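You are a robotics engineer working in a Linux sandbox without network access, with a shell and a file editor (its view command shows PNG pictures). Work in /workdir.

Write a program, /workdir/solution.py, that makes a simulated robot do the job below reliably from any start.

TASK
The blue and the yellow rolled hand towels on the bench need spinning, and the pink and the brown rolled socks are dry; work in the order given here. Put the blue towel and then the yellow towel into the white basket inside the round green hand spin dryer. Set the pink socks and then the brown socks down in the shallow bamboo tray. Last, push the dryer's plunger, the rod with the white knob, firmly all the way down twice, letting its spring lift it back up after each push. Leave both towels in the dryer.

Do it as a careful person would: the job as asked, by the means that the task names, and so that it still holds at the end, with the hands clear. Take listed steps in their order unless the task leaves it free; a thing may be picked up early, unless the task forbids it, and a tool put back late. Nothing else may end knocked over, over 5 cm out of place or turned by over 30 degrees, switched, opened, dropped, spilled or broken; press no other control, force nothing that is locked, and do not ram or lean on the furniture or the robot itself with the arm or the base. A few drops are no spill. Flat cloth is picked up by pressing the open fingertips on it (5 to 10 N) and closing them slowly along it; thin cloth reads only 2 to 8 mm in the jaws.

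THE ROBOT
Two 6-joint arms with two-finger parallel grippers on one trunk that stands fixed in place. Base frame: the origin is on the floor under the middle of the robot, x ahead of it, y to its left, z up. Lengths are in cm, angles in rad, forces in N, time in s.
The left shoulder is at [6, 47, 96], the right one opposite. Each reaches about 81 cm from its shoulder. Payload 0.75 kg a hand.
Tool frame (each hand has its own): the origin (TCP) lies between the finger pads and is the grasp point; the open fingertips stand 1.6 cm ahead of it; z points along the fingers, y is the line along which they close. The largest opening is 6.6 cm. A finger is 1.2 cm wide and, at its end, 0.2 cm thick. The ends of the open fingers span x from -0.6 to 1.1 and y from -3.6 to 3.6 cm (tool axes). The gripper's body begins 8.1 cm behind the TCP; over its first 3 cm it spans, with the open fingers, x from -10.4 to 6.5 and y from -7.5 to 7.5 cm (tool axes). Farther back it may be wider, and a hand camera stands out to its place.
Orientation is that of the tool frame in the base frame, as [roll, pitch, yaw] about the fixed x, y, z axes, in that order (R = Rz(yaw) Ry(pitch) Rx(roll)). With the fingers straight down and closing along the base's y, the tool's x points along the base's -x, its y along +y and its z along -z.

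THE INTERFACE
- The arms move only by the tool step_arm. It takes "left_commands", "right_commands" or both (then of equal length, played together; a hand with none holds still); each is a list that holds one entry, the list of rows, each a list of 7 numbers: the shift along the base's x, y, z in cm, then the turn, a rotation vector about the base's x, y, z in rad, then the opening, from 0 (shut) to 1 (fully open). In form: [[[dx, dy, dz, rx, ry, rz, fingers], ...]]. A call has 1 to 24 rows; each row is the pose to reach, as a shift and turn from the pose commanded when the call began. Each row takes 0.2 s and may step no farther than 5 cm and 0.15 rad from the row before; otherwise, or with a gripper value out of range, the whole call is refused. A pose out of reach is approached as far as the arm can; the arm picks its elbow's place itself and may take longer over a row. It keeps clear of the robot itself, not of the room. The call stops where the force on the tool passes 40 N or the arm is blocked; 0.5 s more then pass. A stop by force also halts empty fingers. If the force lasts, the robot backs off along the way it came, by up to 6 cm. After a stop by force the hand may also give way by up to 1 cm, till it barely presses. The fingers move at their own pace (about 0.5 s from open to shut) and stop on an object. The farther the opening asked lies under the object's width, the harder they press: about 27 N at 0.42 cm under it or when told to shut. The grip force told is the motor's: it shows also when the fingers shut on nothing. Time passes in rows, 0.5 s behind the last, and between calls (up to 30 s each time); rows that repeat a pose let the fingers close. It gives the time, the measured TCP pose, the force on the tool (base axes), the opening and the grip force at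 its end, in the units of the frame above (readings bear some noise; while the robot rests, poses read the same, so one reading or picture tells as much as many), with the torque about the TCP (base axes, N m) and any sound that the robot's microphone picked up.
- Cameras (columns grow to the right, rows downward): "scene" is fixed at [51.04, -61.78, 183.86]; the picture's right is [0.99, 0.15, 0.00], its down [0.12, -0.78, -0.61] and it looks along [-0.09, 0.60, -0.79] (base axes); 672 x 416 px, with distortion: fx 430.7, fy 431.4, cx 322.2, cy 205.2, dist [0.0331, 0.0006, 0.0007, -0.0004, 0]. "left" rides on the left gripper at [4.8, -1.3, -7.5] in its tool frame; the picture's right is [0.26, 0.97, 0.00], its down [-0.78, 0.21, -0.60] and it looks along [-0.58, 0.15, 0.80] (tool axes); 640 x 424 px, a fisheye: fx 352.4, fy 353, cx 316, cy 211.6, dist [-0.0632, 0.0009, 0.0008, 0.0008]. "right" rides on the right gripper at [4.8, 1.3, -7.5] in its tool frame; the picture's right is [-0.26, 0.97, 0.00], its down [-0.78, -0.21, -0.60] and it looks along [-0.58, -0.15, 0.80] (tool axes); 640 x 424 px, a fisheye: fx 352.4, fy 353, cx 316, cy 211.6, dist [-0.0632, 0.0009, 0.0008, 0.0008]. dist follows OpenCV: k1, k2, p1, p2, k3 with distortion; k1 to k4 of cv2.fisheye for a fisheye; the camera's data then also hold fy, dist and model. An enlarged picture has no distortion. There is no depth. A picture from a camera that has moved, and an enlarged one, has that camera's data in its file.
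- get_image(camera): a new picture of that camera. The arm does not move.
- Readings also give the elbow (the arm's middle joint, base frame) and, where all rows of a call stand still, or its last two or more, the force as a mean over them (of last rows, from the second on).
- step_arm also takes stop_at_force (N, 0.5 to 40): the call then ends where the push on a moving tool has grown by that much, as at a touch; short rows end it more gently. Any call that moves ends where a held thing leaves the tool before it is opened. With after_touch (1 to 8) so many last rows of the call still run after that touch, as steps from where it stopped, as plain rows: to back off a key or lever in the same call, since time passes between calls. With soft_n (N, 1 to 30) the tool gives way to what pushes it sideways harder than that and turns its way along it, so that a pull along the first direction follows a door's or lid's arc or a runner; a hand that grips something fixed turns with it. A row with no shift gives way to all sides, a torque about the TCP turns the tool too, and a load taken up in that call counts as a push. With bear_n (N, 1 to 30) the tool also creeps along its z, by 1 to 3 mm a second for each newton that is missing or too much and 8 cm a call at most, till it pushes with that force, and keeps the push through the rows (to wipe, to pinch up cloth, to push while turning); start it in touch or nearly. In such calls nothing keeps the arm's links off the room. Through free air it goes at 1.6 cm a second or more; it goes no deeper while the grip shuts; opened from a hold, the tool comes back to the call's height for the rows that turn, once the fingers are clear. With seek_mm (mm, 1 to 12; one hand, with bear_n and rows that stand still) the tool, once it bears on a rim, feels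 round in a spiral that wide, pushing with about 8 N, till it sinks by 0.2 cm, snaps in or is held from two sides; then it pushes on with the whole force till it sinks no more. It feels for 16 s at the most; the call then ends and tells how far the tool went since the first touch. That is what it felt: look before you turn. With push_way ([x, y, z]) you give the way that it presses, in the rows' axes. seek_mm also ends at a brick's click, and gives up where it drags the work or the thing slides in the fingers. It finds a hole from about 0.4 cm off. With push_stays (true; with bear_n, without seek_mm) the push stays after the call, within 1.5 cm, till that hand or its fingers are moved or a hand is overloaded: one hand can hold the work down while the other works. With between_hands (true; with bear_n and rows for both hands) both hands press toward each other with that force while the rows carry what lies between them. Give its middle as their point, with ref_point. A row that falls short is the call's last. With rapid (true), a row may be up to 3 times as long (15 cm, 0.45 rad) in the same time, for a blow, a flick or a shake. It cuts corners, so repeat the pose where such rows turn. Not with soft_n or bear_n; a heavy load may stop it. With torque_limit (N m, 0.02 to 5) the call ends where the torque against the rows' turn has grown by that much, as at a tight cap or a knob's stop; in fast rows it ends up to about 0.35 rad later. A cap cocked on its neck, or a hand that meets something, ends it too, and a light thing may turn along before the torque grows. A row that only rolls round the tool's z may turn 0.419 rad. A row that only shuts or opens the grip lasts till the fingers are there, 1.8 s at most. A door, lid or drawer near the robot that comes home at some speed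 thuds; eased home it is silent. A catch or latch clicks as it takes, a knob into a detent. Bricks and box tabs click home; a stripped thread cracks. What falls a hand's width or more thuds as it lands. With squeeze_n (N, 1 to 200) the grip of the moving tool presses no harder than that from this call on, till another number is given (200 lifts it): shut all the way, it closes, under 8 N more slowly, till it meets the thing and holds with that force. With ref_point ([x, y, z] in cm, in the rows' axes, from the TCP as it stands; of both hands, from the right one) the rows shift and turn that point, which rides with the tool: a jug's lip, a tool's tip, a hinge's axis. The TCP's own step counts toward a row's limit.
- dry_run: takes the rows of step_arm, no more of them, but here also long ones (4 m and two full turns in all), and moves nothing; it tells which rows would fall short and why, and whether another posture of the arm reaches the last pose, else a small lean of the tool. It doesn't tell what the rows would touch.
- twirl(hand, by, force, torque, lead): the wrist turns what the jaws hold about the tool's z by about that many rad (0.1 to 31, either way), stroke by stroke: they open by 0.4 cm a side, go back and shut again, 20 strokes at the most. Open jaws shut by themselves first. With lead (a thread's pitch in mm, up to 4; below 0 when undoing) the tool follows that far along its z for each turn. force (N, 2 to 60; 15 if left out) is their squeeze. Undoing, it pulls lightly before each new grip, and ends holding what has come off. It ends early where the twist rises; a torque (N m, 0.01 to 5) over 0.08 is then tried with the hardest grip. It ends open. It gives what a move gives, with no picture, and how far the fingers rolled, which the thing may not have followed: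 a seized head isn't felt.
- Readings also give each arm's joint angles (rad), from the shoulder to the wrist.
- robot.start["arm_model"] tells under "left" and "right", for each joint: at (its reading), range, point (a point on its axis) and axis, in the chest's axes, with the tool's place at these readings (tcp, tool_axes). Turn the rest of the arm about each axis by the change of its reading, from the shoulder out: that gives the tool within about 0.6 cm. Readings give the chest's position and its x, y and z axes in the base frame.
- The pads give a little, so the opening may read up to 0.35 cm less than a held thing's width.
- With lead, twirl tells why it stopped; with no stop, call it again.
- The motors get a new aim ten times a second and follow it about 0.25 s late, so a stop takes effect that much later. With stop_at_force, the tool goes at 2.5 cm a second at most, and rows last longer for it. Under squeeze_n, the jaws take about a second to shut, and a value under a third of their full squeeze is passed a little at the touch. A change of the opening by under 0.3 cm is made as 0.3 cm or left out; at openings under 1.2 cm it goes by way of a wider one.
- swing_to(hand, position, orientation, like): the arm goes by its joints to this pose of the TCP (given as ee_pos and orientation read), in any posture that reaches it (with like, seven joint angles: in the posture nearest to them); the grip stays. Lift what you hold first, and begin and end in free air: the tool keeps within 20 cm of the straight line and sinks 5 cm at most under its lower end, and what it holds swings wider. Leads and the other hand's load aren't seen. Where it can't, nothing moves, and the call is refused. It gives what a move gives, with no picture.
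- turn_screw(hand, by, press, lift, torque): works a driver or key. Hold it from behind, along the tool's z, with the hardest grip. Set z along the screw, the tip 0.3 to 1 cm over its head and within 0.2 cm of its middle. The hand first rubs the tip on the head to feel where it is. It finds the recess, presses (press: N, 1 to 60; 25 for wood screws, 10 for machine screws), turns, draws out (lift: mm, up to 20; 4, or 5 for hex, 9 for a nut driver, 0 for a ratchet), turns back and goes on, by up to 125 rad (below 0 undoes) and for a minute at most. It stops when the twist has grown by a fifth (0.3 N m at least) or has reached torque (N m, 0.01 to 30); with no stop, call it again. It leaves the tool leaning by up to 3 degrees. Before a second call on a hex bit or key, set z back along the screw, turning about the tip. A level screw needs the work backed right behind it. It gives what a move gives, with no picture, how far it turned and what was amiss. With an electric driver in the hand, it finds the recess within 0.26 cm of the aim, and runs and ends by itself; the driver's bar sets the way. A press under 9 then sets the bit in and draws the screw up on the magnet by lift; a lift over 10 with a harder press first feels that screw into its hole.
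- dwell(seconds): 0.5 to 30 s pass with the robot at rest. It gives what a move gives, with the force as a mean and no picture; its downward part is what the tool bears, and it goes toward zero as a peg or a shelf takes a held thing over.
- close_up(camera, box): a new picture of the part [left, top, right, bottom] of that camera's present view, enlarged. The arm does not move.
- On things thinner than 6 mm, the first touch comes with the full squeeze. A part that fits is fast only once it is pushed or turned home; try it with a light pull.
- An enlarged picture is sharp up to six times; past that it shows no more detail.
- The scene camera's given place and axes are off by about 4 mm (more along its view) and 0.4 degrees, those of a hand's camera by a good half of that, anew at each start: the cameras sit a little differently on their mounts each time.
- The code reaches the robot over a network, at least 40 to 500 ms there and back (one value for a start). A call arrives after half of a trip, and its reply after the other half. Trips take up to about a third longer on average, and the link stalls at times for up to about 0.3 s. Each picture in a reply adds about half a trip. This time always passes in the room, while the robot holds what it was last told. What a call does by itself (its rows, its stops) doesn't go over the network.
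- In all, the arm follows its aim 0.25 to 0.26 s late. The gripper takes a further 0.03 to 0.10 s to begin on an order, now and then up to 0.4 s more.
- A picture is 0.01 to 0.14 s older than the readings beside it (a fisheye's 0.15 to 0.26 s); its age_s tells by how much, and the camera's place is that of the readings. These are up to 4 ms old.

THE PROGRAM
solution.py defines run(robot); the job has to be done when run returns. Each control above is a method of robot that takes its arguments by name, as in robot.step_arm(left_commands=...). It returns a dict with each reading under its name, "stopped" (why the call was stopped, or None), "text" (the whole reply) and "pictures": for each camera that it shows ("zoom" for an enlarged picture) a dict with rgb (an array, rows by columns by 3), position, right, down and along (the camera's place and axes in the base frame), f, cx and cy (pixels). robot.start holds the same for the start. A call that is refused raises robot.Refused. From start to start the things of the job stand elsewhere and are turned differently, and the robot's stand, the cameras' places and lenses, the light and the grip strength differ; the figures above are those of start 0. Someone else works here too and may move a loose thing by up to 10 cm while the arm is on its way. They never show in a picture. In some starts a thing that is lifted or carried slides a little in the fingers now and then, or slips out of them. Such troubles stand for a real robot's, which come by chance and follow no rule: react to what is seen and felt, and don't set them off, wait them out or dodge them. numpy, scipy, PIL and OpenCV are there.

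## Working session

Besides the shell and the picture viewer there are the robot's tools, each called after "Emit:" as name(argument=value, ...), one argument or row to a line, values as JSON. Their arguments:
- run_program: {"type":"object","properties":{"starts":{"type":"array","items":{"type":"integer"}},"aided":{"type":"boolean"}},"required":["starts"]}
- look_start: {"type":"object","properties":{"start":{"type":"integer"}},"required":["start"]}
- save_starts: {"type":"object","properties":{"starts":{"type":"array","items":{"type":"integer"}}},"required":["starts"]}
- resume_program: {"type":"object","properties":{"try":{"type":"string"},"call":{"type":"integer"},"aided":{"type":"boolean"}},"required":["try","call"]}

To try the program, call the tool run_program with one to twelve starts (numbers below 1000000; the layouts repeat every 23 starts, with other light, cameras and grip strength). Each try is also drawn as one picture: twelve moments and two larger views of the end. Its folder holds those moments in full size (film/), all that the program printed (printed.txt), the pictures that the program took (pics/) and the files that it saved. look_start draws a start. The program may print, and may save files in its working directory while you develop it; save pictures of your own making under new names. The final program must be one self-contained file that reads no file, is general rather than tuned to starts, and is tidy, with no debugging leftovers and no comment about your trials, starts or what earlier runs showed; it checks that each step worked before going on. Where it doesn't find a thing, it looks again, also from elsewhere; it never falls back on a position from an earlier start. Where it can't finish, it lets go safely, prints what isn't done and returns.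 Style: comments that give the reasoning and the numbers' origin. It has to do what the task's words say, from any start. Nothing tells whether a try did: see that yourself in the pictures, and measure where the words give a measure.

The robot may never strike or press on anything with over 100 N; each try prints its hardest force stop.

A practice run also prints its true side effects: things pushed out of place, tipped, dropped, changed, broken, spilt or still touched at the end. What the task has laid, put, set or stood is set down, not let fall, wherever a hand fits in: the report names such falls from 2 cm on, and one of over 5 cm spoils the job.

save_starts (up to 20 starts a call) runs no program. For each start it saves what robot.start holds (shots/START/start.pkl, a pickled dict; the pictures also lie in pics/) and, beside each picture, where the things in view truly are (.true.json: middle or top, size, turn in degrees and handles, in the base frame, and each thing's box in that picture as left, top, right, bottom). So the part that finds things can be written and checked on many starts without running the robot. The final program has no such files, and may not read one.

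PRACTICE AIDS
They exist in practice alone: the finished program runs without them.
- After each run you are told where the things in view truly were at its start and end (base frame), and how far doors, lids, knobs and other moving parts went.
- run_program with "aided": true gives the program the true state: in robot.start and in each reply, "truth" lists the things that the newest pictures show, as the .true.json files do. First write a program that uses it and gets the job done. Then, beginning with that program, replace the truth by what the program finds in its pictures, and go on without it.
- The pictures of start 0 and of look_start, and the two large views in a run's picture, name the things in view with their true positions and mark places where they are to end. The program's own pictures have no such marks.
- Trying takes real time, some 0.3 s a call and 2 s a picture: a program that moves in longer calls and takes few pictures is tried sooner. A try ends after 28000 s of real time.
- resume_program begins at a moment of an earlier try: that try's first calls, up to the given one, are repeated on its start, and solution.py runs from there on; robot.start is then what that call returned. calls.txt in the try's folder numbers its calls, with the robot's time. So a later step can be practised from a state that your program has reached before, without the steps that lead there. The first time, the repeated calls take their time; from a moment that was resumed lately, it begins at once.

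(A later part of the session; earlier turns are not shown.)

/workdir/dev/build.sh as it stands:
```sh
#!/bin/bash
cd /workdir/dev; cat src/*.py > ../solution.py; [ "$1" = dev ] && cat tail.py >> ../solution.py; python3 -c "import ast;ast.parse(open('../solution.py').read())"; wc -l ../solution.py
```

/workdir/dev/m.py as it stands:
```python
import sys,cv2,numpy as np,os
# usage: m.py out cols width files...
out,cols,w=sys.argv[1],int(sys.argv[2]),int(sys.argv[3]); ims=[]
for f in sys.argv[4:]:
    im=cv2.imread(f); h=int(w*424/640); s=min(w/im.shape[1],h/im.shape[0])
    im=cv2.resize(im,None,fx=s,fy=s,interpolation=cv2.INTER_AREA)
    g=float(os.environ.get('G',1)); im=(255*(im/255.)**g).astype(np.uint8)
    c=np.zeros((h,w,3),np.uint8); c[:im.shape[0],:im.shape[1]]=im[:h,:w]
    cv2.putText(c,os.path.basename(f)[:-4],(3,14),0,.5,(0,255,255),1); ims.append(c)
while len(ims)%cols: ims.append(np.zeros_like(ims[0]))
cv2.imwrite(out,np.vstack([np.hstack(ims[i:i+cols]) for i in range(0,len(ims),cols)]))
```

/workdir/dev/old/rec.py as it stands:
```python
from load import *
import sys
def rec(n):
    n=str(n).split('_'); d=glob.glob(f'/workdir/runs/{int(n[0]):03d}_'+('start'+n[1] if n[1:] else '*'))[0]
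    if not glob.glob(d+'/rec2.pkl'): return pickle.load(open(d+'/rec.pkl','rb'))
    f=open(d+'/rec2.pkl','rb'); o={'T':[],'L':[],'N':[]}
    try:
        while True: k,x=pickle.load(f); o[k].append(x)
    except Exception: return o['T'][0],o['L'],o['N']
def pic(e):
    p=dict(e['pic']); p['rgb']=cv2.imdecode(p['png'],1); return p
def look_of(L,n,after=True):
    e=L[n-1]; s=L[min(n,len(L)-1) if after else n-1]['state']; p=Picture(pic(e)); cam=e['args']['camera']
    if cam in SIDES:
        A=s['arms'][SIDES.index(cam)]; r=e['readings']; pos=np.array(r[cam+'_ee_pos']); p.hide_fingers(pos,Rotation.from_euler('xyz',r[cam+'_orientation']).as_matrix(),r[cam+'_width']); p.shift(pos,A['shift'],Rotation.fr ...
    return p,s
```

Emit:
run_program(
  starts=[200,201,202,203,204,205,206,207,208,209,210,211],
  aided=false,
)

```text
start 200: the program ran to its end; ended at 260 s after 150 calls; force stops 2, the hardest at 40 N; side effects: none; picture: runs/030_start200/film.png
truly, at the start (base frame, cm): rolled hand towel middle [44.2, 11.7, 87.1], turned -3.0 degrees; hand spin dryer middle [55.5, -16.3, 95.0], turned -90.0 degrees; rolled hand towel middle [62.5, 11.0, 87.1], turned -88.0 degrees; rolled sock pair middle [51.5, 28.7, 87.7], turned 66.0 degrees; bamboo tray top [67.0, 30.0, 85.4], turned -90.0 degrees; rolled sock pair middle [47.0, 39.5, 87.7], turned -172.0 degrees; spinner plunger middle [55.5, -31.5, 105.5], slid to -0.0 (shut 0.0, open 7.0)
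truly, at the end (base frame, cm): rolled hand towel middle [59.9, -18.3, 92.1]; hand spin dryer middle [55.6, -16.3, 95.0], turned -90.0 degrees; rolled hand towel middle [50.4, -13.6, 92.1]; rolled sock pair middle [69.5, 26.5, 88.3]; bamboo tray top [67.0, 30.0, 85.4], turned -90.0 degrees; rolled sock pair middle [66.7, 33.3, 88.3]; spinner plunger middle [55.7, -31.5, 105.5], slid to -0.0 (shut 0.0, open 7.0)
truly, parts that move: spinner plunger slides from 0 (shut) to 70 (open) mm: -0 at the start, -0 to 70 on the way, -0 at the end; hand spinner basket turns from 0 (shut) to 360 (open) degrees: -0 at the start, -0.7 to 41267.6 on the way, 41267.6 at the end; ultrasonic cleaner start button slides from 0 (shut) to 3 (open) mm: -0 at the start, -0 to -0 on the way, -0 at the end; hot towel cabinet switch turns from -10 (shut) to 10 (open) degrees: -10 at the start, -10 to -10 on the way, -10 at the end; hot towel cabinet door turns from 0 (shut) to 100 (open) degrees: 0 at the start, 0 to 0 on the way, 0 at the end
deliver yellow: the yellow roll is no longer there
Done.

start 201: the program ran to its end; ended at 321 s after 154 calls; force stops 2, the hardest at 40 N; side effects: none; picture: runs/030_start201/film.png
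truly, at the start (base frame, cm): rolled hand towel middle [55.4, 16.7, 87.1], turned -81.0 degrees; hand spin dryer middle [52.8, -14.7, 95.0], turned -86.0 degrees; rolled hand towel middle [71.7, 24.8, 87.1], turned 107.0 degrees; rolled sock pair middle [57.4, 25.3, 87.7], turned -86.0 degrees; bamboo tray top [67.0, 40.0, 85.4], turned -90.0 degrees; rolled sock pair middle [48.0, 42.1, 87.7], turned 136.0 degrees; spinner plunger middle [54.0, -29.8, 105.5], slid to -0.0 (shut 0.0, open 7.0); wristwatch middle [55.0, -65.0, 85.5], turned 0.0 degrees
truly, at the end (base frame, cm): rolled hand towel middle [56.2, -17.6, 92.1]; hand spin dryer middle [52.8, -14.7, 95.0], turned -85.0 degrees; rolled hand towel middle [49.4, -9.3, 92.1]; rolled sock pair middle [67.9, 35.3, 88.3]; bamboo tray top [67.0, 40.0, 85.4], turned -90.0 degrees; rolled sock pair middle [66.7, 43.0, 88.3]; spinner plunger middle [54.0, -29.8, 105.5], slid to -0.0 (shut 0.0, open 7.0); wristwatch middle [55.0, -65.0, 85.5], turned 0.0 degrees; hand spinner basket middle [52.7, -13.4, 94.7], turned to 44458.0 degrees (shut 0.0, open 360.0)
truly, parts that move: spinner plunger slides from 0 (shut) to 70 (open) mm: -0 at the start, -0 to 70 on the way, -0 at the end; hand spinner basket turns from 0 (shut) to 360 (open) degrees: -0 at the start, -5.1 to 44458 on the way, 44458 at the end; hot towel cabinet switch turns from -10 (shut) to 10 (open) degrees: -10 at the start, -10 to -10 on the way, -10 at the end; hot towel cabinet door turns from 0 (shut) to 100 (open) degrees: 0 at the start, 0 to 0 on the way, 0 at the end; ultrasonic cleaner start button slides from 0 (shut) to 3 (open) mm: -0 at the start, -0 to -0 on the way, -0 at the end; ultrasonic cleaner lid turns from 0 (shut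) to 105 (open) degrees: -0 at the start, -0 to -0 on the way, -0 at the end
Done.

start 202: the program ran to its end; ended at 268 s after 137 calls; force stops 2, the hardest at 40 N; side effects: none; picture: runs/030_start202/film.png
truly, at the start (base frame, cm): rolled hand towel middle [38.7, 11.5, 87.1], turned -173.0 degrees; hand spin dryer middle [45.5, -16.3, 95.0], turned -90.0 degrees; rolled hand towel middle [49.6, 11.1, 87.1], turned -78.0 degrees; rolled sock pair middle [44.5, 26.4, 87.7], turned 7.0 degrees; bamboo tray top [57.0, 30.0, 85.4], turned -90.0 degrees; rolled sock pair middle [35.6, 38.0, 87.7], turned -17.0 degrees; spinner plunger middle [45.5, -31.5, 105.5], slid to -0.0 (shut 0.0, open 7.0); hand spinner basket middle [45.5, -15.0, 94.7], turned to -0.0 degrees (shut 0.0, open 360.0); bamboo tray middle [57.0, 30.0, 85.9], turned -90.0 degrees; wristwatch middle [45.0, -75.0, 85.5], turned 0.0 degrees
truly, at the end (base frame, cm): rolled hand towel middle [46.4, -9.4, 92.2]; hand spin dryer middle [45.5, -16.3, 95.0], turned -90.0 degrees; rolled hand towel middle [44.6, -20.5, 92.1]; rolled sock pair middle [57.3, 34.7, 88.2]; rolled sock pair middle [56.7, 27.6, 88.3]; spinner plunger middle [45.5, -31.5, 105.5], slid to -0.0 (shut 0.0, open 7.0); hand spinner basket middle [45.5, -15.0, 94.7], turned to 40778.2 degrees (shut 0.0, open 360.0); wristwatch middle [45.0, -75.0, 85.5], turned 0.0 degrees; bamboo tray middle [57.0, 30.0, 85.9], turned -90.0 degrees
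truly, parts that move: spinner plunger slides from 0 (shut) to 70 (open) mm: -0 at the start, -0 to 70 on the way, -0 at the end; hand spinner basket turns from 0 (shut) to 360 (open) degrees: -0 at the start, -0 to 40778.2 on the way, 40778.2 at the end; ultrasonic cleaner start button slides from 0 (shut) to 3 (open) mm: -0 at the start, -0 to -0 on the way, -0 at the end; hot towel cabinet door turns from 0 (shut) to 100 (open) degrees: 0 at the start, 0 to 0 on the way, 0 at the end; hot towel cabinet switch turns from -10 (shut) to 10 (open) degrees: -10 at the start, -10 to -10 on the way, -10 at the end
Done.

start 203: the program ran to its end; ended at 249 s after 146 calls; force stops 2, the hardest at 40 N; side effects: none; picture: runs/030_start203/film.png
truly, at the start (base frame, cm): rolled hand towel middle [44.1, 8.2, 87.1], turned -71.0 degrees; hand spin dryer middle [45.5, -16.3, 95.0], turned -90.0 degrees; rolled hand towel middle [60.8, 11.8, 87.1], turned -108.0 degrees; rolled sock pair middle [42.4, 21.0, 87.7], turned 140.0 degrees; bamboo tray top [57.0, 30.0, 85.4], turned -90.0 degrees; rolled sock pair middle [36.9, 41.3, 87.7], turned 109.0 degrees; spinner plunger middle [45.5, -31.5, 105.5], slid to -0.0 (shut 0.0, open 7.0); hand spinner basket middle [45.5, -15.0, 94.7], turned to -0.0 degrees (shut 0.0, open 360.0); wristwatch middle [45.0, -75.0, 85.5], turned 0.0 degrees; bamboo tray middle [57.0, 30.0, 85.9], turned -90.0 degrees
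truly, at the end (base frame, cm): rolled hand towel middle [49.5, -11.4, 92.1]; hand spin dryer middle [45.5, -16.3, 95.0], turned -90.0 degrees; rolled hand towel middle [43.0, -19.6, 92.1]; rolled sock pair middle [57.1, 24.7, 88.3]; bamboo tray top [57.0, 30.0, 85.4], turned -90.0 degrees; rolled sock pair middle [57.9, 32.7, 88.3]; spinner plunger middle [45.5, -31.5, 105.5], slid to -0.0 (shut 0.0, open 7.0); hand spinner basket middle [45.5, -15.0, 94.7], turned to 39478.6 degrees (shut 0.0, open 360.0); wristwatch middle [45.0, -75.0, 85.5], turned 0.0 degrees; bamboo tray middle [57.0, 30.0, 85.9], turned -90.0 degrees
truly, parts that move: spinner plunger slides from 0 (shut) to 70 (open) mm: -0 at the start, -0 to 70 on the way, -0 at the end; hand spinner basket turns from 0 (shut) to 360 (open) degrees: -0 at the start, -2.8 to 39478.6 on the way, 39478.6 at the end; hot towel cabinet switch turns from -10 (shut) to 10 (open) degrees: -10 at the start, -10 to -10 on the way, -10 at the end; hot towel cabinet door turns from 0 (shut) to 100 (open) degrees: 0 at the start, 0 to 0 on the way, 0 at the end; ultrasonic cleaner start button slides from 0 (shut) to 3 (open) mm: -0 at the start, -0 to -0 on the way, -0 at the end; ultrasonic cleaner lid turns from 0 (shut) to 105 (open) degrees: -0 at the start, -0 to -0 on the way, -0 at the end
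deliver yellow: the yellow roll is no longer there
Done.

start 204: the program ran to its end; ended at 181 s after 103 calls; force stops 6, the hardest at 52 N; side effects: none; picture: runs/030_start204/film.png
truly, at the start (base frame, cm): rolled hand towel middle [40.0, -13.0, 87.1], turned -90.0 degrees; hand spin dryer middle [43.4, -41.0, 95.0], turned 91.0 degrees; rolled hand towel middle [68.7, -14.6, 87.1], turned -2.0 degrees; rolled sock pair middle [37.7, -1.6, 87.7], turned 70.0 degrees; bamboo tray top [57.0, 10.0, 85.4], turned -90.0 degrees; rolled sock pair middle [44.8, 22.5, 87.7], turned -173.0 degrees; spinner plunger middle [43.2, -25.8, 105.5], slid to -0.0 (shut 0.0, open 7.0); hand spinner basket middle [43.4, -42.3, 94.7], turned to -0.0 degrees (shut 0.0, open 360.0)
truly, at the end (base frame, cm): rolled hand towel middle [46.5, -43.6, 92.1]; hand spin dryer middle [43.4, -41.2, 95.0], turned 90.0 degrees; rolled hand towel middle [49.9, -15.7, 87.2]; rolled sock pair middle [37.7, -1.6, 87.7], turned 70.0 degrees; bamboo tray top [57.0, 10.0, 85.4], turned -90.0 degrees; rolled sock pair middle [44.8, 22.5, 87.7], turned -173.0 degrees; spinner plunger middle [43.4, -26.1, 105.5], slid to -0.0 (shut 0.0, open 7.0); hand spinner basket middle [43.4, -42.6, 94.7], turned to 29.1 degrees (shut 0.0, open 360.0)
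truly, parts that move: spinner plunger slides from 0 (shut) to 70 (open) mm: -0 at the start, -0 to -0 on the way, -0 at the end; hand spinner basket turns from 0 (shut) to 360 (open) degrees: -0 at the start, -23.7 to 29.1 on the way, 29.1 at the end; ultrasonic cleaner start button slides from 0 (shut) to 3 (open) mm: -0 at the start, -0 to -0 on the way, -0 at the end; hot towel cabinet switch turns from -10 (shut) to 10 (open) degrees: -10 at the start, -10 to -10 on the way, -10 at the end; hot towel cabinet door turns from 0 (shut) to 100 (open) degrees: 0 at the start, 0 to 0 on the way, 0 at the end; ultrasonic cleaner lid turns from 0 (shut) to 105 (open) degrees: -0 at the start, -0 to -0 on the way, -0 at the end
deliver yellow: stopped in row 3 (right hand): the force on the tool passed its limit at 52 N (the readings are from after the stop); the commanded pose is now the measured one
deliver yellow: stopped in row 4 (right hand): the force on the tool passed its limit at 42 N (the readings are from after the stop); the commanded pose is now the measured one
deliver yellow: stopped in row 9 (right hand): the force on the tool passed its limit at 41 N (the readings are from after the stop); the commanded pose is now the measured one
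deliver yellow: stopped in row 9 (right hand): the force on the tool passed its limit at 40 N (the readings are from after the stop); the commanded pose is now the measured one
deliver yellow: stopped in row 10 (right hand): the force on the tool passed its limit at 43 N (the readings are from after the stop); the commanded pose is now the measured one
deliver yellow: stopped in row 10 (right hand): the force on the tool passed its limit at 47 N (the readings are from after the stop); the commanded pose is now the measured one
deliver yellow: the place for the yellow roll isn't free
Not done: putting the yellow roll away, and all that follows it.

start 205: the program ran to its end; ended at 206 s after 116 calls; force stops 2, the hardest at 40 N; side effects: none; picture: runs/030_start205/film.png
truly, at the start (base frame, cm): rolled hand towel middle [26.6, 24.7, 87.1], turned -99.0 degrees; hand spin dryer middle [32.2, -6.6, 95.0], turned 86.0 degrees; rolled hand towel middle [59.6, 17.0, 87.1], turned 107.0 degrees; rolled sock pair middle [26.5, 32.6, 87.7], turned 96.0 degrees; bamboo tray top [47.0, 40.0, 85.4], turned -90.0 degrees; rolled sock pair middle [33.1, 42.9, 87.7], turned -72.0 degrees; spinner plunger middle [33.1, 8.6, 105.5], slid to -0.0 (shut 0.0, open 7.0); wristwatch middle [35.0, -65.0, 85.5], turned 0.0 degrees; iron heat dial middle [56.0, -69.5, 92.9], turned to 0.0 degrees (shut 0.0, open 270.0); bamboo tray middle [47.0, 40.0, 85.9], turned -90.0 degrees; hand spinner basket middle [32.1, -7.9, 94.7], turned to -0.0 degrees (shut 0.0, open 360.0); iron middle [56.0, -68.0, 92.6], turned -90.0 degrees
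truly, at the end (base frame, cm): rolled hand towel middle [36.0, -4.5, 92.1]; hand spin dryer middle [32.2, -6.6, 95.0], turned 86.0 degrees; rolled hand towel middle [29.5, -12.3, 92.1]; rolled sock pair middle [47.0, 42.8, 88.3]; bamboo tray top [47.0, 40.0, 85.4], turned -90.0 degrees; rolled sock pair middle [47.6, 35.4, 88.3]; spinner plunger middle [33.1, 8.6, 105.5], slid to -0.0 (shut 0.0, open 7.0); wristwatch middle [35.0, -65.0, 85.5], turned 0.0 degrees; iron heat dial middle [56.0, -69.5, 92.9], turned to 0.0 degrees (shut 0.0, open 270.0); bamboo tray middle [47.0, 40.0, 85.9], turned -90.0 degrees; hand spinner basket middle [32.1, -7.9, 94.7], turned to 42146.1 degrees (shut 0.0, open 360.0); iron middle [56.0, -68.0, 92.6], turned -90.0 degrees
truly, parts that move: spinner plunger slides from 0 (shut) to 70 (open) mm: -0 at the start, -0 to 70 on the way, -0 at the end; iron heat dial turns from 0 (shut) to 270 (open) degrees: 0 at the start, 0 to 0 on the way, 0 at the end; hand spinner basket turns from 0 (shut) to 360 (open) degrees: -0 at the start, -0 to 42146.1 on the way, 42146.1 at the end; hot towel cabinet door turns from 0 (shut) to 100 (open) degrees: 0 at the start, 0 to 0 on the way, 0 at the end; ultrasonic cleaner start button slides from 0 (shut) to 3 (open) mm: -0 at the start, -0 to -0 on the way, -0 at the end; hot towel cabinet switch turns from -10 (shut) to 10 (open) degrees: -10 at the start, -10 to -10 on the way, -10 at the end; ultrasonic cleaner lid turns from 0 (shut) to 105 (open) degrees: -0 at the start, -0 to -0 on the way, -0 at the end
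Done.

start 206: the program ran to its end; ended at 258 s after 149 calls; force stops 2, the hardest at 40 N; side effects: none; picture: runs/030_start206/film.png
truly, at the start (base frame, cm): rolled hand towel middle [49.2, 5.1, 87.1], turned 5.0 degrees; hand spin dryer middle [50.5, -21.3, 95.0], turned -90.0 degrees; rolled hand towel middle [66.9, 10.1, 87.1], turned 90.0 degrees; rolled sock pair middle [43.5, 19.8, 87.7], turned -52.0 degrees; bamboo tray top [62.0, 25.0, 85.4], turned -90.0 degrees; rolled sock pair middle [47.2, 31.3, 87.7], turned -27.0 degrees; spinner plunger middle [50.5, -36.5, 105.5], slid to -0.0 (shut 0.0, open 7.0); hand spinner basket middle [50.5, -20.0, 94.7], turned to -0.0 degrees (shut 0.0, open 360.0)
truly, at the end (base frame, cm): rolled hand towel middle [52.5, -15.1, 92.2]; hand spin dryer middle [50.5, -21.3, 95.0], turned -90.0 degrees; rolled hand towel middle [49.4, -25.1, 92.1]; rolled sock pair middle [61.9, 28.7, 88.3]; bamboo tray top [62.0, 25.0, 85.4], turned -90.0 degrees; rolled sock pair middle [62.3, 19.6, 88.3]; spinner plunger middle [50.5, -36.5, 105.5], slid to -0.0 (shut 0.0, open 7.0); hand spinner basket middle [50.5, -20.0, 94.7], turned to 37084.5 degrees (shut 0.0, open 360.0)
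truly, parts that move: spinner plunger slides from 0 (shut) to 70 (open) mm: -0 at the start, -0 to 70 on the way, -0 at the end; hand spinner basket turns from 0 (shut) to 360 (open) degrees: -0 at the start, -0 to 37084.5 on the way, 37084.5 at the end; hot towel cabinet switch turns from -10 (shut) to 10 (open) degrees: -10 at the start, -10 to -10 on the way, -10 at the end; hot towel cabinet door turns from 0 (shut) to 100 (open) degrees: 0 at the start, 0 to 0 on the way, 0 at the end; ultrasonic cleaner start button slides from 0 (shut) to 3 (open) mm: -0 at the start, -0 to -0 on the way, -0 at the end; ultrasonic cleaner lid turns from 0 (shut) to 105 (open) degrees: -0 at the start, -0 to -0 on the way, -0 at the end
Done.

start 207: the program ran to its end; ended at 291 s after 139 calls; force stops 3, the hardest at 40 N; side effects: none; picture: runs/030_start207/film.png
truly, at the start (base frame, cm): rolled hand towel middle [43.8, 12.2, 87.1], turned 3.0 degrees; hand spin dryer middle [55.5, -16.3, 95.0], turned -90.0 degrees; rolled hand towel middle [59.7, 10.9, 87.1], turned -126.0 degrees; rolled sock pair middle [53.3, 22.9, 87.7], turned -75.0 degrees; bamboo tray top [67.0, 30.0, 85.4], turned -90.0 degrees; rolled sock pair middle [52.7, 31.5, 87.7], turned -88.0 degrees; spinner plunger middle [55.5, -31.5, 105.5], slid to -0.0 (shut 0.0, open 7.0)
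truly, at the end (base frame, cm): rolled hand towel middle [56.3, -9.6, 92.1]; hand spin dryer middle [55.5, -16.3, 95.0], turned -90.0 degrees; rolled hand towel middle [54.6, -20.4, 92.1]; rolled sock pair middle [67.9, 25.8, 88.3]; bamboo tray top [67.0, 30.0, 85.4], turned -90.0 degrees; rolled sock pair middle [66.4, 33.6, 88.3]; spinner plunger middle [55.5, -31.5, 105.5], slid to -0.0 (shut 0.0, open 7.0)
truly, parts that move: spinner plunger slides from 0 (shut) to 70 (open) mm: -0 at the start, -0 to 70 on the way, -0 at the end; hand spinner basket turns from 0 (shut) to 360 (open) degrees: -0 at the start, -1.6 to 44772.8 on the way, 44772.8 at the end; ultrasonic cleaner start button slides from 0 (shut) to 3 (open) mm: -0 at the start, -0 to -0 on the way, -0 at the end; hot towel cabinet switch turns from -10 (shut) to 10 (open) degrees: -10 at the start, -10 to -10 on the way, -10 at the end; hot towel cabinet door turns from 0 (shut) to 100 (open) degrees: 0 at the start, 0 to 0 on the way, 0 at the end
deliver blue: stopped in row 1 (right hand): the force on the tool passed its limit at 40 N (the readings are from after the stop); the commanded pose is now the measured one
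Done.

start 208: the program ran to its end; ended at 248 s after 137 calls; force stops 2, the hardest at 40 N; side effects: none; picture: runs/030_start208/film.png
truly, at the start (base frame, cm): rolled hand towel middle [40.6, 5.3, 87.1], turned -159.0 degrees; hand spin dryer middle [50.5, -21.3, 95.0], turned -90.0 degrees; rolled hand towel middle [59.5, 10.5, 87.1], turned -88.0 degrees; rolled sock pair middle [48.7, 21.0, 87.7], turned -10.0 degrees; bamboo tray top [62.0, 25.0, 85.4], turned -90.0 degrees; rolled sock pair middle [43.2, 32.5, 87.7], turned -155.0 degrees; spinner plunger middle [50.5, -36.5, 105.5], slid to -0.0 (shut 0.0, open 7.0); hand spinner basket middle [50.5, -20.0, 94.7], turned to -0.0 degrees (shut 0.0, open 360.0)
truly, at the end (base frame, cm): rolled hand towel middle [55.2, -17.0, 92.1]; hand spin dryer middle [50.5, -21.3, 95.0], turned -90.0 degrees; rolled hand towel middle [46.7, -23.7, 92.1]; rolled sock pair middle [62.4, 18.8, 88.3]; bamboo tray top [62.0, 25.0, 85.4], turned -90.0 degrees; rolled sock pair middle [61.6, 27.8, 88.3]; spinner plunger middle [50.5, -36.5, 105.5], slid to -0.0 (shut 0.0, open 7.0); hand spinner basket middle [50.5, -20.0, 94.7], turned to 42926.3 degrees (shut 0.0, open 360.0)
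truly, parts that move: spinner plunger slides from 0 (shut) to 70 (open) mm: -0 at the start, -0 to 69.4 on the way, -0 at the end; hand spinner basket turns from 0 (shut) to 360 (open) degrees: -0 at the start, -1.8 to 42926.3 on the way, 42926.3 at the end; hot towel cabinet switch turns from -10 (shut) to 10 (open) degrees: -10 at the start, -10 to -10 on the way, -10 at the end; hot towel cabinet door turns from 0 (shut) to 100 (open) degrees: 0 at the start, 0 to 0 on the way, 0 at the end; ultrasonic cleaner start button slides from 0 (shut) to 3 (open) mm: -0 at the start, -0 to -0 on the way, -0 at the end
Done.

start 209: the program ran to its end; ended at 229 s after 133 calls; force stops 0; side effects: none; picture: runs/030_start209/film.png
truly, at the start (base frame, cm): rolled hand towel middle [31.2, 7.9, 87.1], turned 45.0 degrees; hand spin dryer middle [40.5, -21.3, 95.0], turned -90.0 degrees; rolled hand towel middle [61.8, 2.8, 87.1], turned -126.0 degrees; rolled sock pair middle [33.3, 23.5, 87.7], turned -80.0 degrees; bamboo tray top [52.0, 25.0, 85.4], turned -90.0 degrees; rolled sock pair middle [31.8, 36.6, 87.7], turned -165.0 degrees; spinner plunger middle [40.5, -36.5, 105.5], slid to -0.0 (shut 0.0, open 7.0); hand spinner basket middle [40.5, -20.0, 94.7], turned to -0.0 degrees (shut 0.0, open 360.0); bamboo tray middle [52.0, 25.0, 85.9], turned -90.0 degrees
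truly, at the end (base frame, cm): rolled hand towel middle [45.6, -22.5, 92.1]; hand spin dryer middle [40.5, -21.3, 95.0], turned -90.0 degrees; rolled hand towel middle [36.9, -16.2, 92.1]; rolled sock pair middle [52.4, 28.2, 88.3]; bamboo tray top [52.0, 25.0, 85.4], turned -90.0 degrees; rolled sock pair middle [51.7, 21.2, 88.3]; spinner plunger middle [40.5, -36.5, 105.5], slid to -0.0 (shut 0.0, open 7.0); hand spinner basket middle [40.5, -20.0, 94.7], turned to 33579.7 degrees (shut 0.0, open 360.0); bamboo tray middle [52.0, 25.0, 85.9], turned -90.0 degrees
truly, parts that move: spinner plunger slides from 0 (shut) to 70 (open) mm: -0 at the start, -0 to 70 on the way, -0 at the end; hand spinner basket turns from 0 (shut) to 360 (open) degrees: -0 at the start, -0.2 to 33579.7 on the way, 33579.7 at the end; ultrasonic cleaner start button slides from 0 (shut) to 3 (open) mm: -0 at the start, -0 to -0 on the way, -0 at the end; hot towel cabinet door turns from 0 (shut) to 100 (open) degrees: 0 at the start, 0 to 0 on the way, 0 at the end; hot towel cabinet switch turns from -10 (shut) to 10 (open) degrees: -10 at the start, -10 to -10 on the way, -10 at the end; ultrasonic cleaner lid turns from 0 (shut) to 105 (open) degrees: -0 at the start, -0 to -0 on the way, -0 at the end
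Done.

start 210: the program ran to its end; ended at 307 s after 156 calls; force stops 2, the hardest at 40 N; side effects: none; picture: runs/030_start210/film.png
truly, at the start (base frame, cm): rolled hand towel middle [41.7, 14.0, 87.1], turned -132.0 degrees; hand spin dryer middle [47.5, -21.4, 95.0], turned -86.0 degrees; rolled hand towel middle [61.4, 9.6, 87.1], turned 43.0 degrees; rolled sock pair middle [48.6, 26.3, 87.7], turned -92.0 degrees; bamboo tray top [62.0, 35.0, 85.4], turned -90.0 degrees; rolled sock pair middle [43.4, 39.4, 87.7], turned 8.0 degrees; spinner plunger middle [48.6, -36.6, 105.5], slid to -0.0 (shut 0.0, open 7.0); hand spinner basket middle [47.4, -20.1, 94.7], turned to -0.0 degrees (shut 0.0, open 360.0); wristwatch middle [50.0, -70.0, 85.5], turned 0.0 degrees
truly, at the end (base frame, cm): rolled hand towel middle [48.5, -25.7, 92.1]; hand spin dryer middle [47.5, -21.4, 95.0], turned -86.0 degrees; rolled hand towel middle [45.0, -15.5, 92.1]; rolled sock pair middle [62.6, 30.4, 88.3]; rolled sock pair middle [62.5, 37.8, 88.3]; spinner plunger middle [48.6, -36.6, 105.5], slid to -0.0 (shut 0.0, open 7.0); hand spinner basket middle [47.4, -20.1, 94.7], turned to 41370.2 degrees (shut 0.0, open 360.0); wristwatch middle [50.0, -70.0, 85.5], turned 0.0 degrees
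truly, parts that move: spinner plunger slides from 0 (shut) to 70 (open) mm: -0 at the start, -0 to 70 on the way, -0 at the end; hand spinner basket turns from 0 (shut) to 360 (open) degrees: -0 at the start, -1.9 to 41370.2 on the way, 41370.2 at the end; hot towel cabinet switch turns from -10 (shut) to 10 (open) degrees: -10 at the start, -10 to -10 on the way, -10 at the end; hot towel cabinet door turns from 0 (shut) to 100 (open) degrees: 0 at the start, 0 to 0 on the way, 0 at the end; ultrasonic cleaner start button slides from 0 (shut) to 3 (open) mm: -0 at the start, -0 to -0 on the way, -0 at the end; ultrasonic cleaner lid turns from 0 (shut) to 105 (open) degrees: -0 at the start, -0 to -0 on the way, -0 at the end
Done.

start 211: the program ran to its end; ended at 246 s after 135 calls; force stops 0; side effects: none; picture: runs/030_start211/film.png
truly, at the start (base frame, cm): rolled hand towel middle [36.9, 6.8, 87.1], turned 110.0 degrees; hand spin dryer middle [40.5, -21.3, 95.0], turned -90.0 degrees; rolled hand towel middle [59.3, 6.6, 87.1], turned 63.0 degrees; rolled sock pair middle [32.2, 17.3, 87.7], turned -39.0 degrees; bamboo tray top [52.0, 25.0, 85.4], turned -90.0 degrees; rolled sock pair middle [34.2, 37.7, 87.7], turned 124.0 degrees; spinner plunger middle [40.5, -36.5, 105.5], slid to -0.0 (shut 0.0, open 7.0); hand spinner basket middle [40.5, -20.0, 94.7], turned to -0.0 degrees (shut 0.0, open 360.0); bamboo tray middle [52.0, 25.0, 85.9], turned -90.0 degrees
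truly, at the end (base frame, cm): rolled hand towel middle [45.7, -21.1, 92.1]; hand spin dryer middle [40.5, -21.3, 95.0], turned -90.0 degrees; rolled hand towel middle [35.8, -18.9, 92.1]; rolled sock pair middle [52.2, 20.8, 88.3]; bamboo tray top [52.0, 25.0, 85.4], turned -90.0 degrees; rolled sock pair middle [51.8, 28.3, 88.3]; spinner plunger middle [40.5, -36.5, 105.5], slid to -0.0 (shut 0.0, open 7.0); hand spinner basket middle [40.5, -20.0, 94.7], turned to 36400.8 degrees (shut 0.0, open 360.0); bamboo tray middle [52.0, 25.0, 85.9], turned -90.0 degrees
truly, parts that move: spinner plunger slides from 0 (shut) to 70 (open) mm: -0 at the start, -0 to 70 on the way, -0 at the end; hand spinner basket turns from 0 (shut) to 360 (open) degrees: -0 at the start, -0 to 36400.8 on the way, 36400.8 at the end; hot towel cabinet switch turns from -10 (shut) to 10 (open) degrees: -10 at the start, -10 to -10 on the way, -10 at the end; ultrasonic cleaner start button slides from 0 (shut) to 3 (open) mm: -0 at the start, -0 to -0 on the way, -0 at the end; hot towel cabinet door turns from 0 (shut) to 100 (open) degrees: 0 at the start, 0 to 0 on the way, 0 at the end; ultrasonic cleaner lid turns from 0 (shut) to 105 (open) degrees: -0 at the start, -0 to -0 on the way, -0 at the end
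Done.
```

View /workdir/runs/030_start204/film.png

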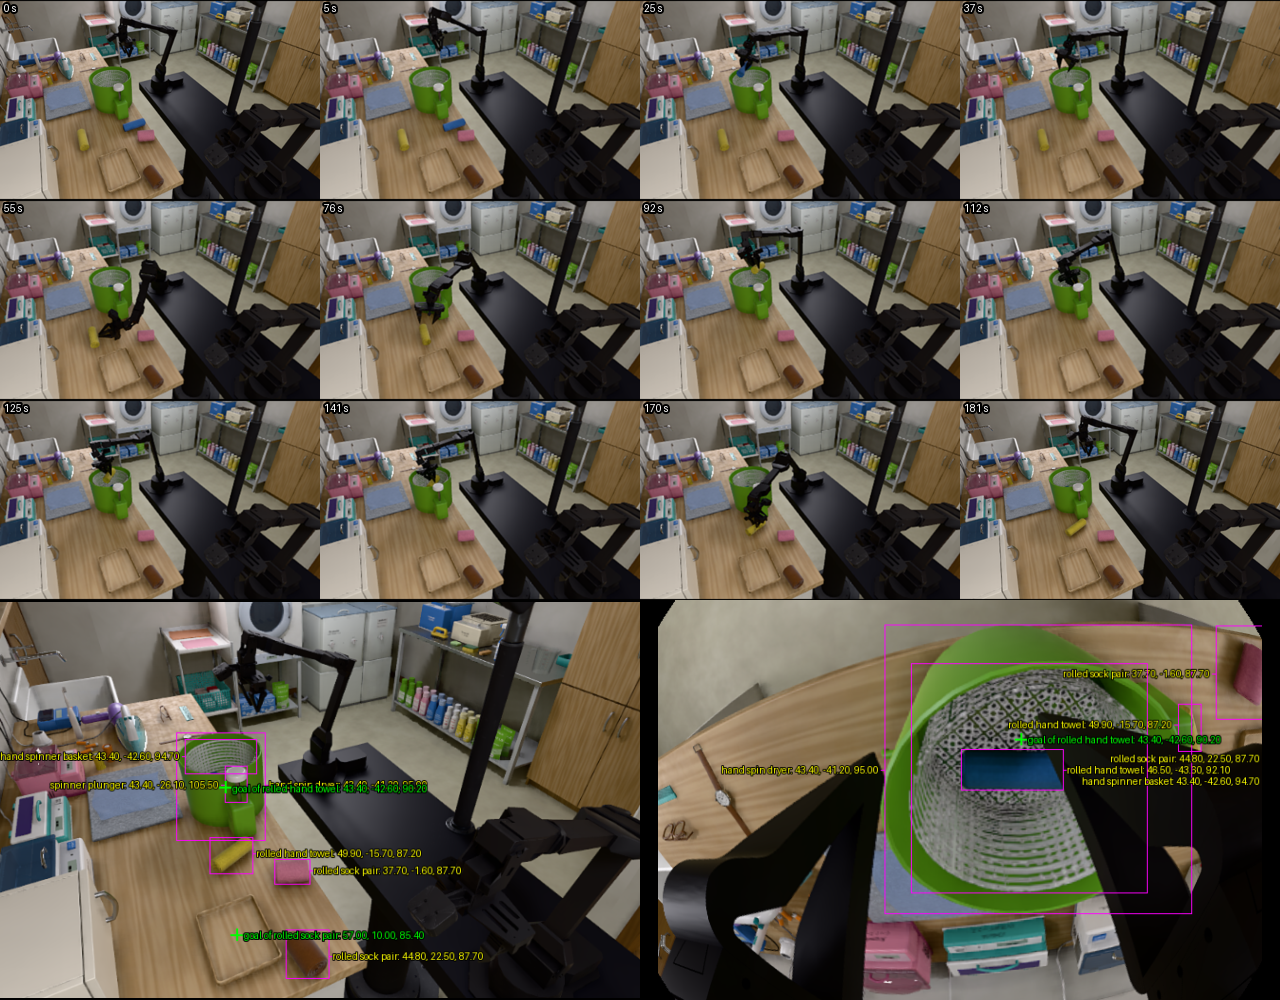

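```bash
cd /workdir; cp solution.py dev/solution_run030.py; ls runs/030_start204 runs/030_start204/pics runs/030_start204/film; cut -c1-220 runs/030_start204/calls.txt | head -120
```

```text
runs/030_start204:
calls.txt
film
film.png
pics
printed.txt
solution.py

runs/030_start204/film:
00_0s.png
01_5s.png
02_25s.png
03_37s.png
04_55s.png
05_76s.png
06_92s.png
07_112s.png
08_125s.png
09_141s.png
10_170s.png
11_181s.png

runs/030_start204/pics:
000_left.json
000_left.png
000_right.json
000_right.png
000_scene.json
000_scene.png
001_scene.json
001_scene.png
002_zoom.json
002_zoom.png
003_zoom.json
003_zoom.png
006_right.json
006_right.png
009_right.json
009_right.png
011_right.json
011_right.png
018_zoom.json
018_zoom.png
019_right.json
019_right.png
028_right.json
028_right.png
029_zoom.json
029_zoom.png
030_zoom.json
030_zoom.png
033_right.json
033_right.png
034_right.json
034_right.png
040_zoom.json
040_zoom.png
043_right.json
043_right.png
044_right.json
044_right.png
051_zoom.json
051_zoom.png
054_right.json
054_right.png
056_right.json
056_right.png
063_zoom.json
063_zoom.png
064_right.json
064_right.png
073_zoom.json
073_zoom.png
074_right.json
074_right.png
082_zoom.json
082_zoom.png
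083_right.json
083_right.png
091_zoom.json
091_zoom.png
092_right.json
092_right.png
099_zoom.json
099_zoom.png
100_right.json
100_right.png
109_zoom.json
109_zoom.png
110_right.json
110_right.png
117_zoom.json
117_zoom.png
118_right.json
118_right.png
1 0.1 s get_image
2 0.8 s close_up
3 1.3 s close_up
4 5.3 s step_arm
5 5.4 s get_image
6 11.6 s step_arm
7 11.7 s get_image
8 13.7 s step_arm
9 13.8 s get_image
10 15.7 s step_arm
11 18.8 s step_arm
12 20.6 s step_arm
13 25.2 s step_arm
14 25.2 s close_up
15 25.7 s get_image
16 29.0 s step_arm
17 30.6 s step_arm
18 32.4 s step_arm
19 34.0 s step_arm
20 36.9 s step_arm
21 39.0 s step_arm
22 39.1 s get_image
23 39.7 s close_up
24 40.4 s close_up
25 47.5 s step_arm
26 47.6 s get_image
27 47.9 s get_image
28 50.7 s step_arm
29 51.9 s step_arm
30 55.0 s step_arm
31 56.6 s step_arm
32 56.7 s close_up
33 60.8 s step_arm
34 60.9 s get_image
35 61.1 s get_image
36 63.6 s step_arm
37 65.0 s step_arm
38 65.8 s step_arm
39 68.8 s step_arm
40 70.4 s step_arm
41 70.5 s close_up
42 76.5 s step_arm
43 76.5 s get_image
44 78.4 s step_arm
45 78.5 s get_image
46 80.2 s step_arm
47 83.5 s step_arm
48 85.3 s step_arm
49 91.5 s step_arm
50 91.6 s close_up
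51 92.0 s get_image
52 95.7 s step_arm
53 96.7 s step_arm
54 97.5 s step_arm
55 98.3 s step_arm
56 99.9 s step_arm
57 106.1 s step_arm
58 106.2 s close_up
59 106.7 s get_image
60 110.5 s step_arm
61 111.9 s step_arm
62 112.7 s step_arm
63 113.5 s step_arm
64 114.8 s step_arm
65 117.6 s step_arm
66 117.7 s close_up
67 118.1 s get_image
68 122.0 s step_arm
69 123.3 s step_arm
70 124.1 s step_arm
71 125.5 s step_arm
72 127.0 s step_arm
73 127.0 s close_up
74 127.4 s get_image
75 131.5 s step_arm
76 132.3 s step_arm
77 133.1 s step_arm
78 134.5 s step_arm
79 136.1 s step_arm
80 136.2 s close_up
81 136.6 s get_image
82 140.5 s step_arm
83 141.3 s step_arm
84 142.1 s step_arm
85 143.5 s step_arm
86 146.8 s step_arm
87 149.8 s step_arm
88 149.8 s close_up
89 150.2 s get_image
90 154.1 s step_arm
91 154.9 s step_arm
92 155.7 s step_arm
93 156.5 s step_arm
94 160.2 s step_arm
95 160.2 s close_up
96 160.6 s get_image
97 165.3 s step_arm
98 168.3 s step_arm
99 169.7 s step_arm
100 171.5 s step_arm
101 173.1 s step_arm
102 177.6 s step_arm
103 181.1 s step_arm
```

```bash
cd /workdir/dev; P=../runs/030_start204; python3 m.py a.png 3 640 $P/pics/019_right.png $P/pics/028_right.png $P/pics/056_right.png $P/pics/064_right.png $P/pics/074_right.png $P/pics/083_right.png $P/film/06_92s.png $P/film/07_112s.png $P/film/09_141s.png; cat tail.py; cat r.py
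```

```text
# ---- DEV RECORDER
import pickle as _pk, time as _tm, traceback as _tb
_LOG=[]; _J=[None]
def _save(kind,x):
    with open('rec2.pkl','ab') as f: _pk.dump((kind,x),f)
_call=Link.call
def _rec(self,control,**a):
    r=_call(self,control,**a); j=_J[0]
    e=dict(control=control,args=a if control!='step_arm' else {k:(len(v[0]) if 'commands' in k else v) for k,v in a.items()},n=len(_LOG)+1,
           stack=[f.name for f in _tb.extract_stack()[:-1] if f.name not in('send','follow','persist','work','run','<module>','_run','call','picture')][-5:],
           readings={k:v for k,v in self.readings.items() if k not in('pictures','text','truth','arm_model')},truth=r.get('truth'),stopped=r['stopped'])
    if 'pictures' in r and r['pictures']:
        k,p=next(iter(r['pictures'].items())); p=dict(p); p['png']=cv2.imencode('.png',p.pop('rgb'))[1]; e['pic']=p
    if j: e['state']=dict(arms=[dict(shift=x.shift,twist=x.twist,aim=x.aim,colour=x.colour,hold=x.hold and tuple(x.hold),pose=x.pose) for x in j.arms],
        rolls={c:(x.centre,x.axis) for c,x in j.bench.rolls.items()},unsure=set(j.bench.unsure),tub=j.bench.tub and j.bench.tub.centre,tray=j.bench.tray,plunger=j.bench.plunger_bearing)
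    _LOG.append(e); _save('L',e); return r
Link.call=_rec
_init=Job.__init__
def _i(self,robot): _init(self,robot); _J[0]=self
Job.__init__=_i
_NOTES=[]
def _note(name,f):
    def g(*a,**k):
        r=f(*a,**k); _NOTES.append((len(_LOG),name,{k:v for k,v in vars(r).items() if k not in('roll','hold')}|({'hold':tuple(r.hold)} if hasattr(r,'hold') else {}))); _save('N',_NOTES[-1]); return r
    return g
plan_rake,plan_grasp,plan_release,plan_relay,plan_push,plan_view=[_note(f.__name__,f) for f in (plan_rake,plan_grasp,plan_release,plan_relay,plan_push,plan_view)]
_print=print
def print(*a): _print(f'[{len(_LOG)}]',*[str(x)[:170] for x in a],flush=True)
_run=run
def run(robot):
    _save('T',robot.start.get('truth')); _run(robot)
from rec import *
T0,L,N=rec(sys.argv[1]); a,b=(int(sys.argv[2]),int(sys.argv[3])) if len(sys.argv)>2 else (0,9999)
f=lambda v,d=1:' '.join(f'{x:.{d}f}' for x in v)
for k,e in enumerate(L):
    if not a<=e['n']<=b: continue
    r=e['readings']; s=e.get('state'); o=f"{e['n']} {r['t']:.0f}s {'/'.join(e['stack'][-3:])}"
    nx=L[min(k+1,len(L)-1)]['state']
    if e['control']=='step_arm':
        sd='left' if 'left_commands' in e['args'] else 'right'; i=SIDES.index(sd)
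        o+=f" {sd[0]}x{e['args'][sd+'_commands']} at {f(s['arms'][i]['pose'][0])} w{r[sd+'_width']:.1f} F {f(r[sd+'_wrist_force'],0)}"+(' STOP' if e['stopped'] else '')
    elif e['args'].get('camera') in SIDES:
        i=SIDES.index(e['args']['camera']); A=nx['arms'][i]
        o+=f" {e['args']['camera'][0]} shift {f(A['shift'])} twist {f(np.degrees(Rotation.from_matrix(A['twist']).as_rotvec()))}"
    if e['control']!='step_arm':
        for c,(p,ax) in nx['rolls'].items():
            if c not in s['rolls'] or np.linalg.norm(p-s['rolls'][c][0])>.05 : o+=f" {c[:2]}({f(p[:2])})"
        if nx['unsure']!=s['unsure']: o+=' unsure='+','.join(c[:2] for c in nx['unsure'])
        if nx['tray'] is not None and (s['tray'] is None or (nx['tray']!=s['tray']).any()): o+=f" tray({f(nx['tray'],2)})"
        if nx['tub'] is not None and (s['tub'] is None or (nx['tub']!=s['tub']).any()): o+=f" tub({f(nx['tub'][:2])})"
    print(o)
    for n,name,v in N:
        if n==e['n'] and len(sys.argv)>4: print('     ',name,f"c{v['cost']:.1f}",f(v['values'],2) if 'values' in v else '', 'pos '+f(v['pose'][0]) if 'pose' in v else '')
```

View /workdir/dev/a.png

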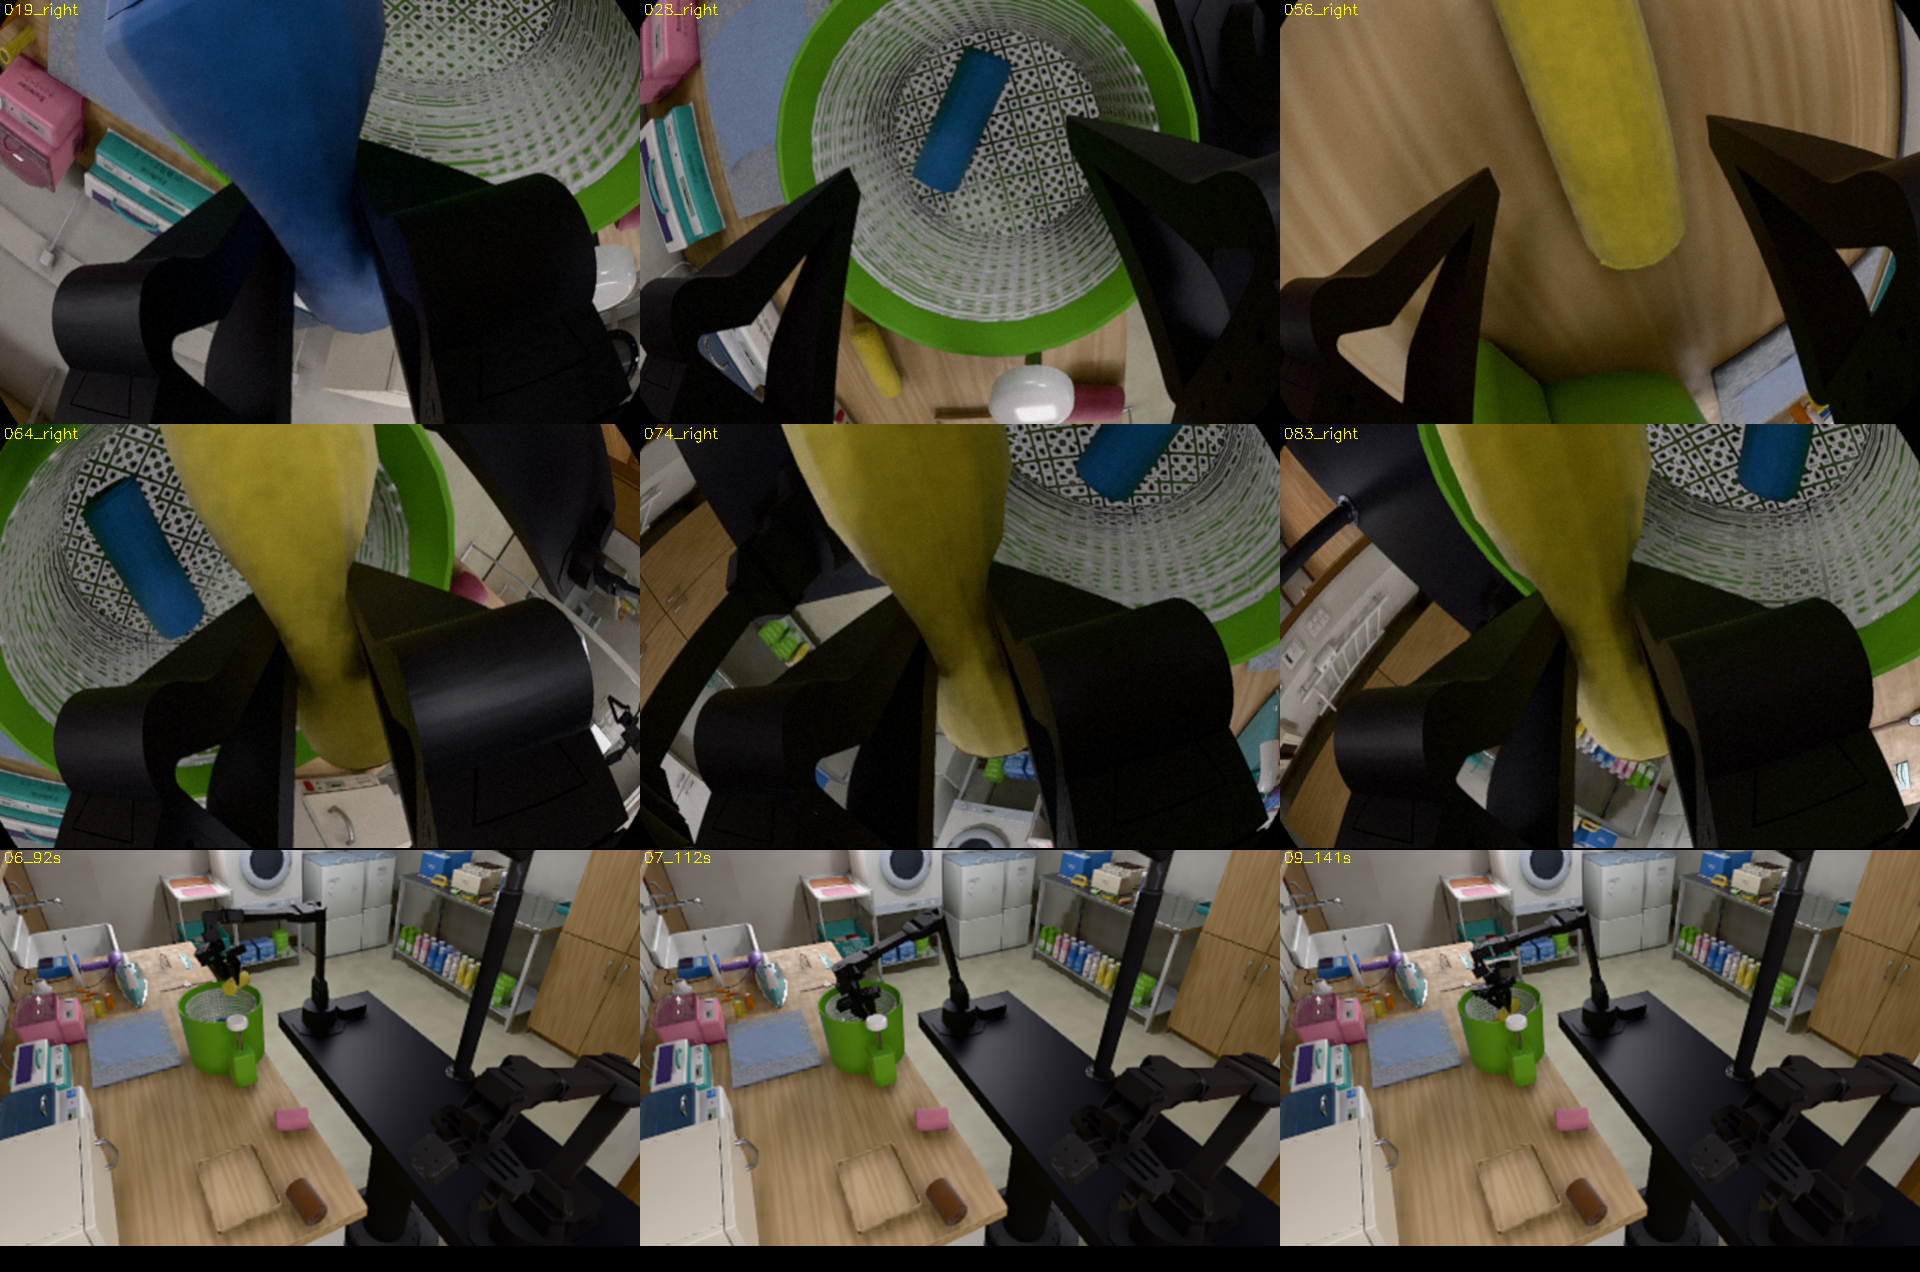

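```bash
cd /workdir/dev; ./build.sh dev
```

```text
1837 ../solution.py
```

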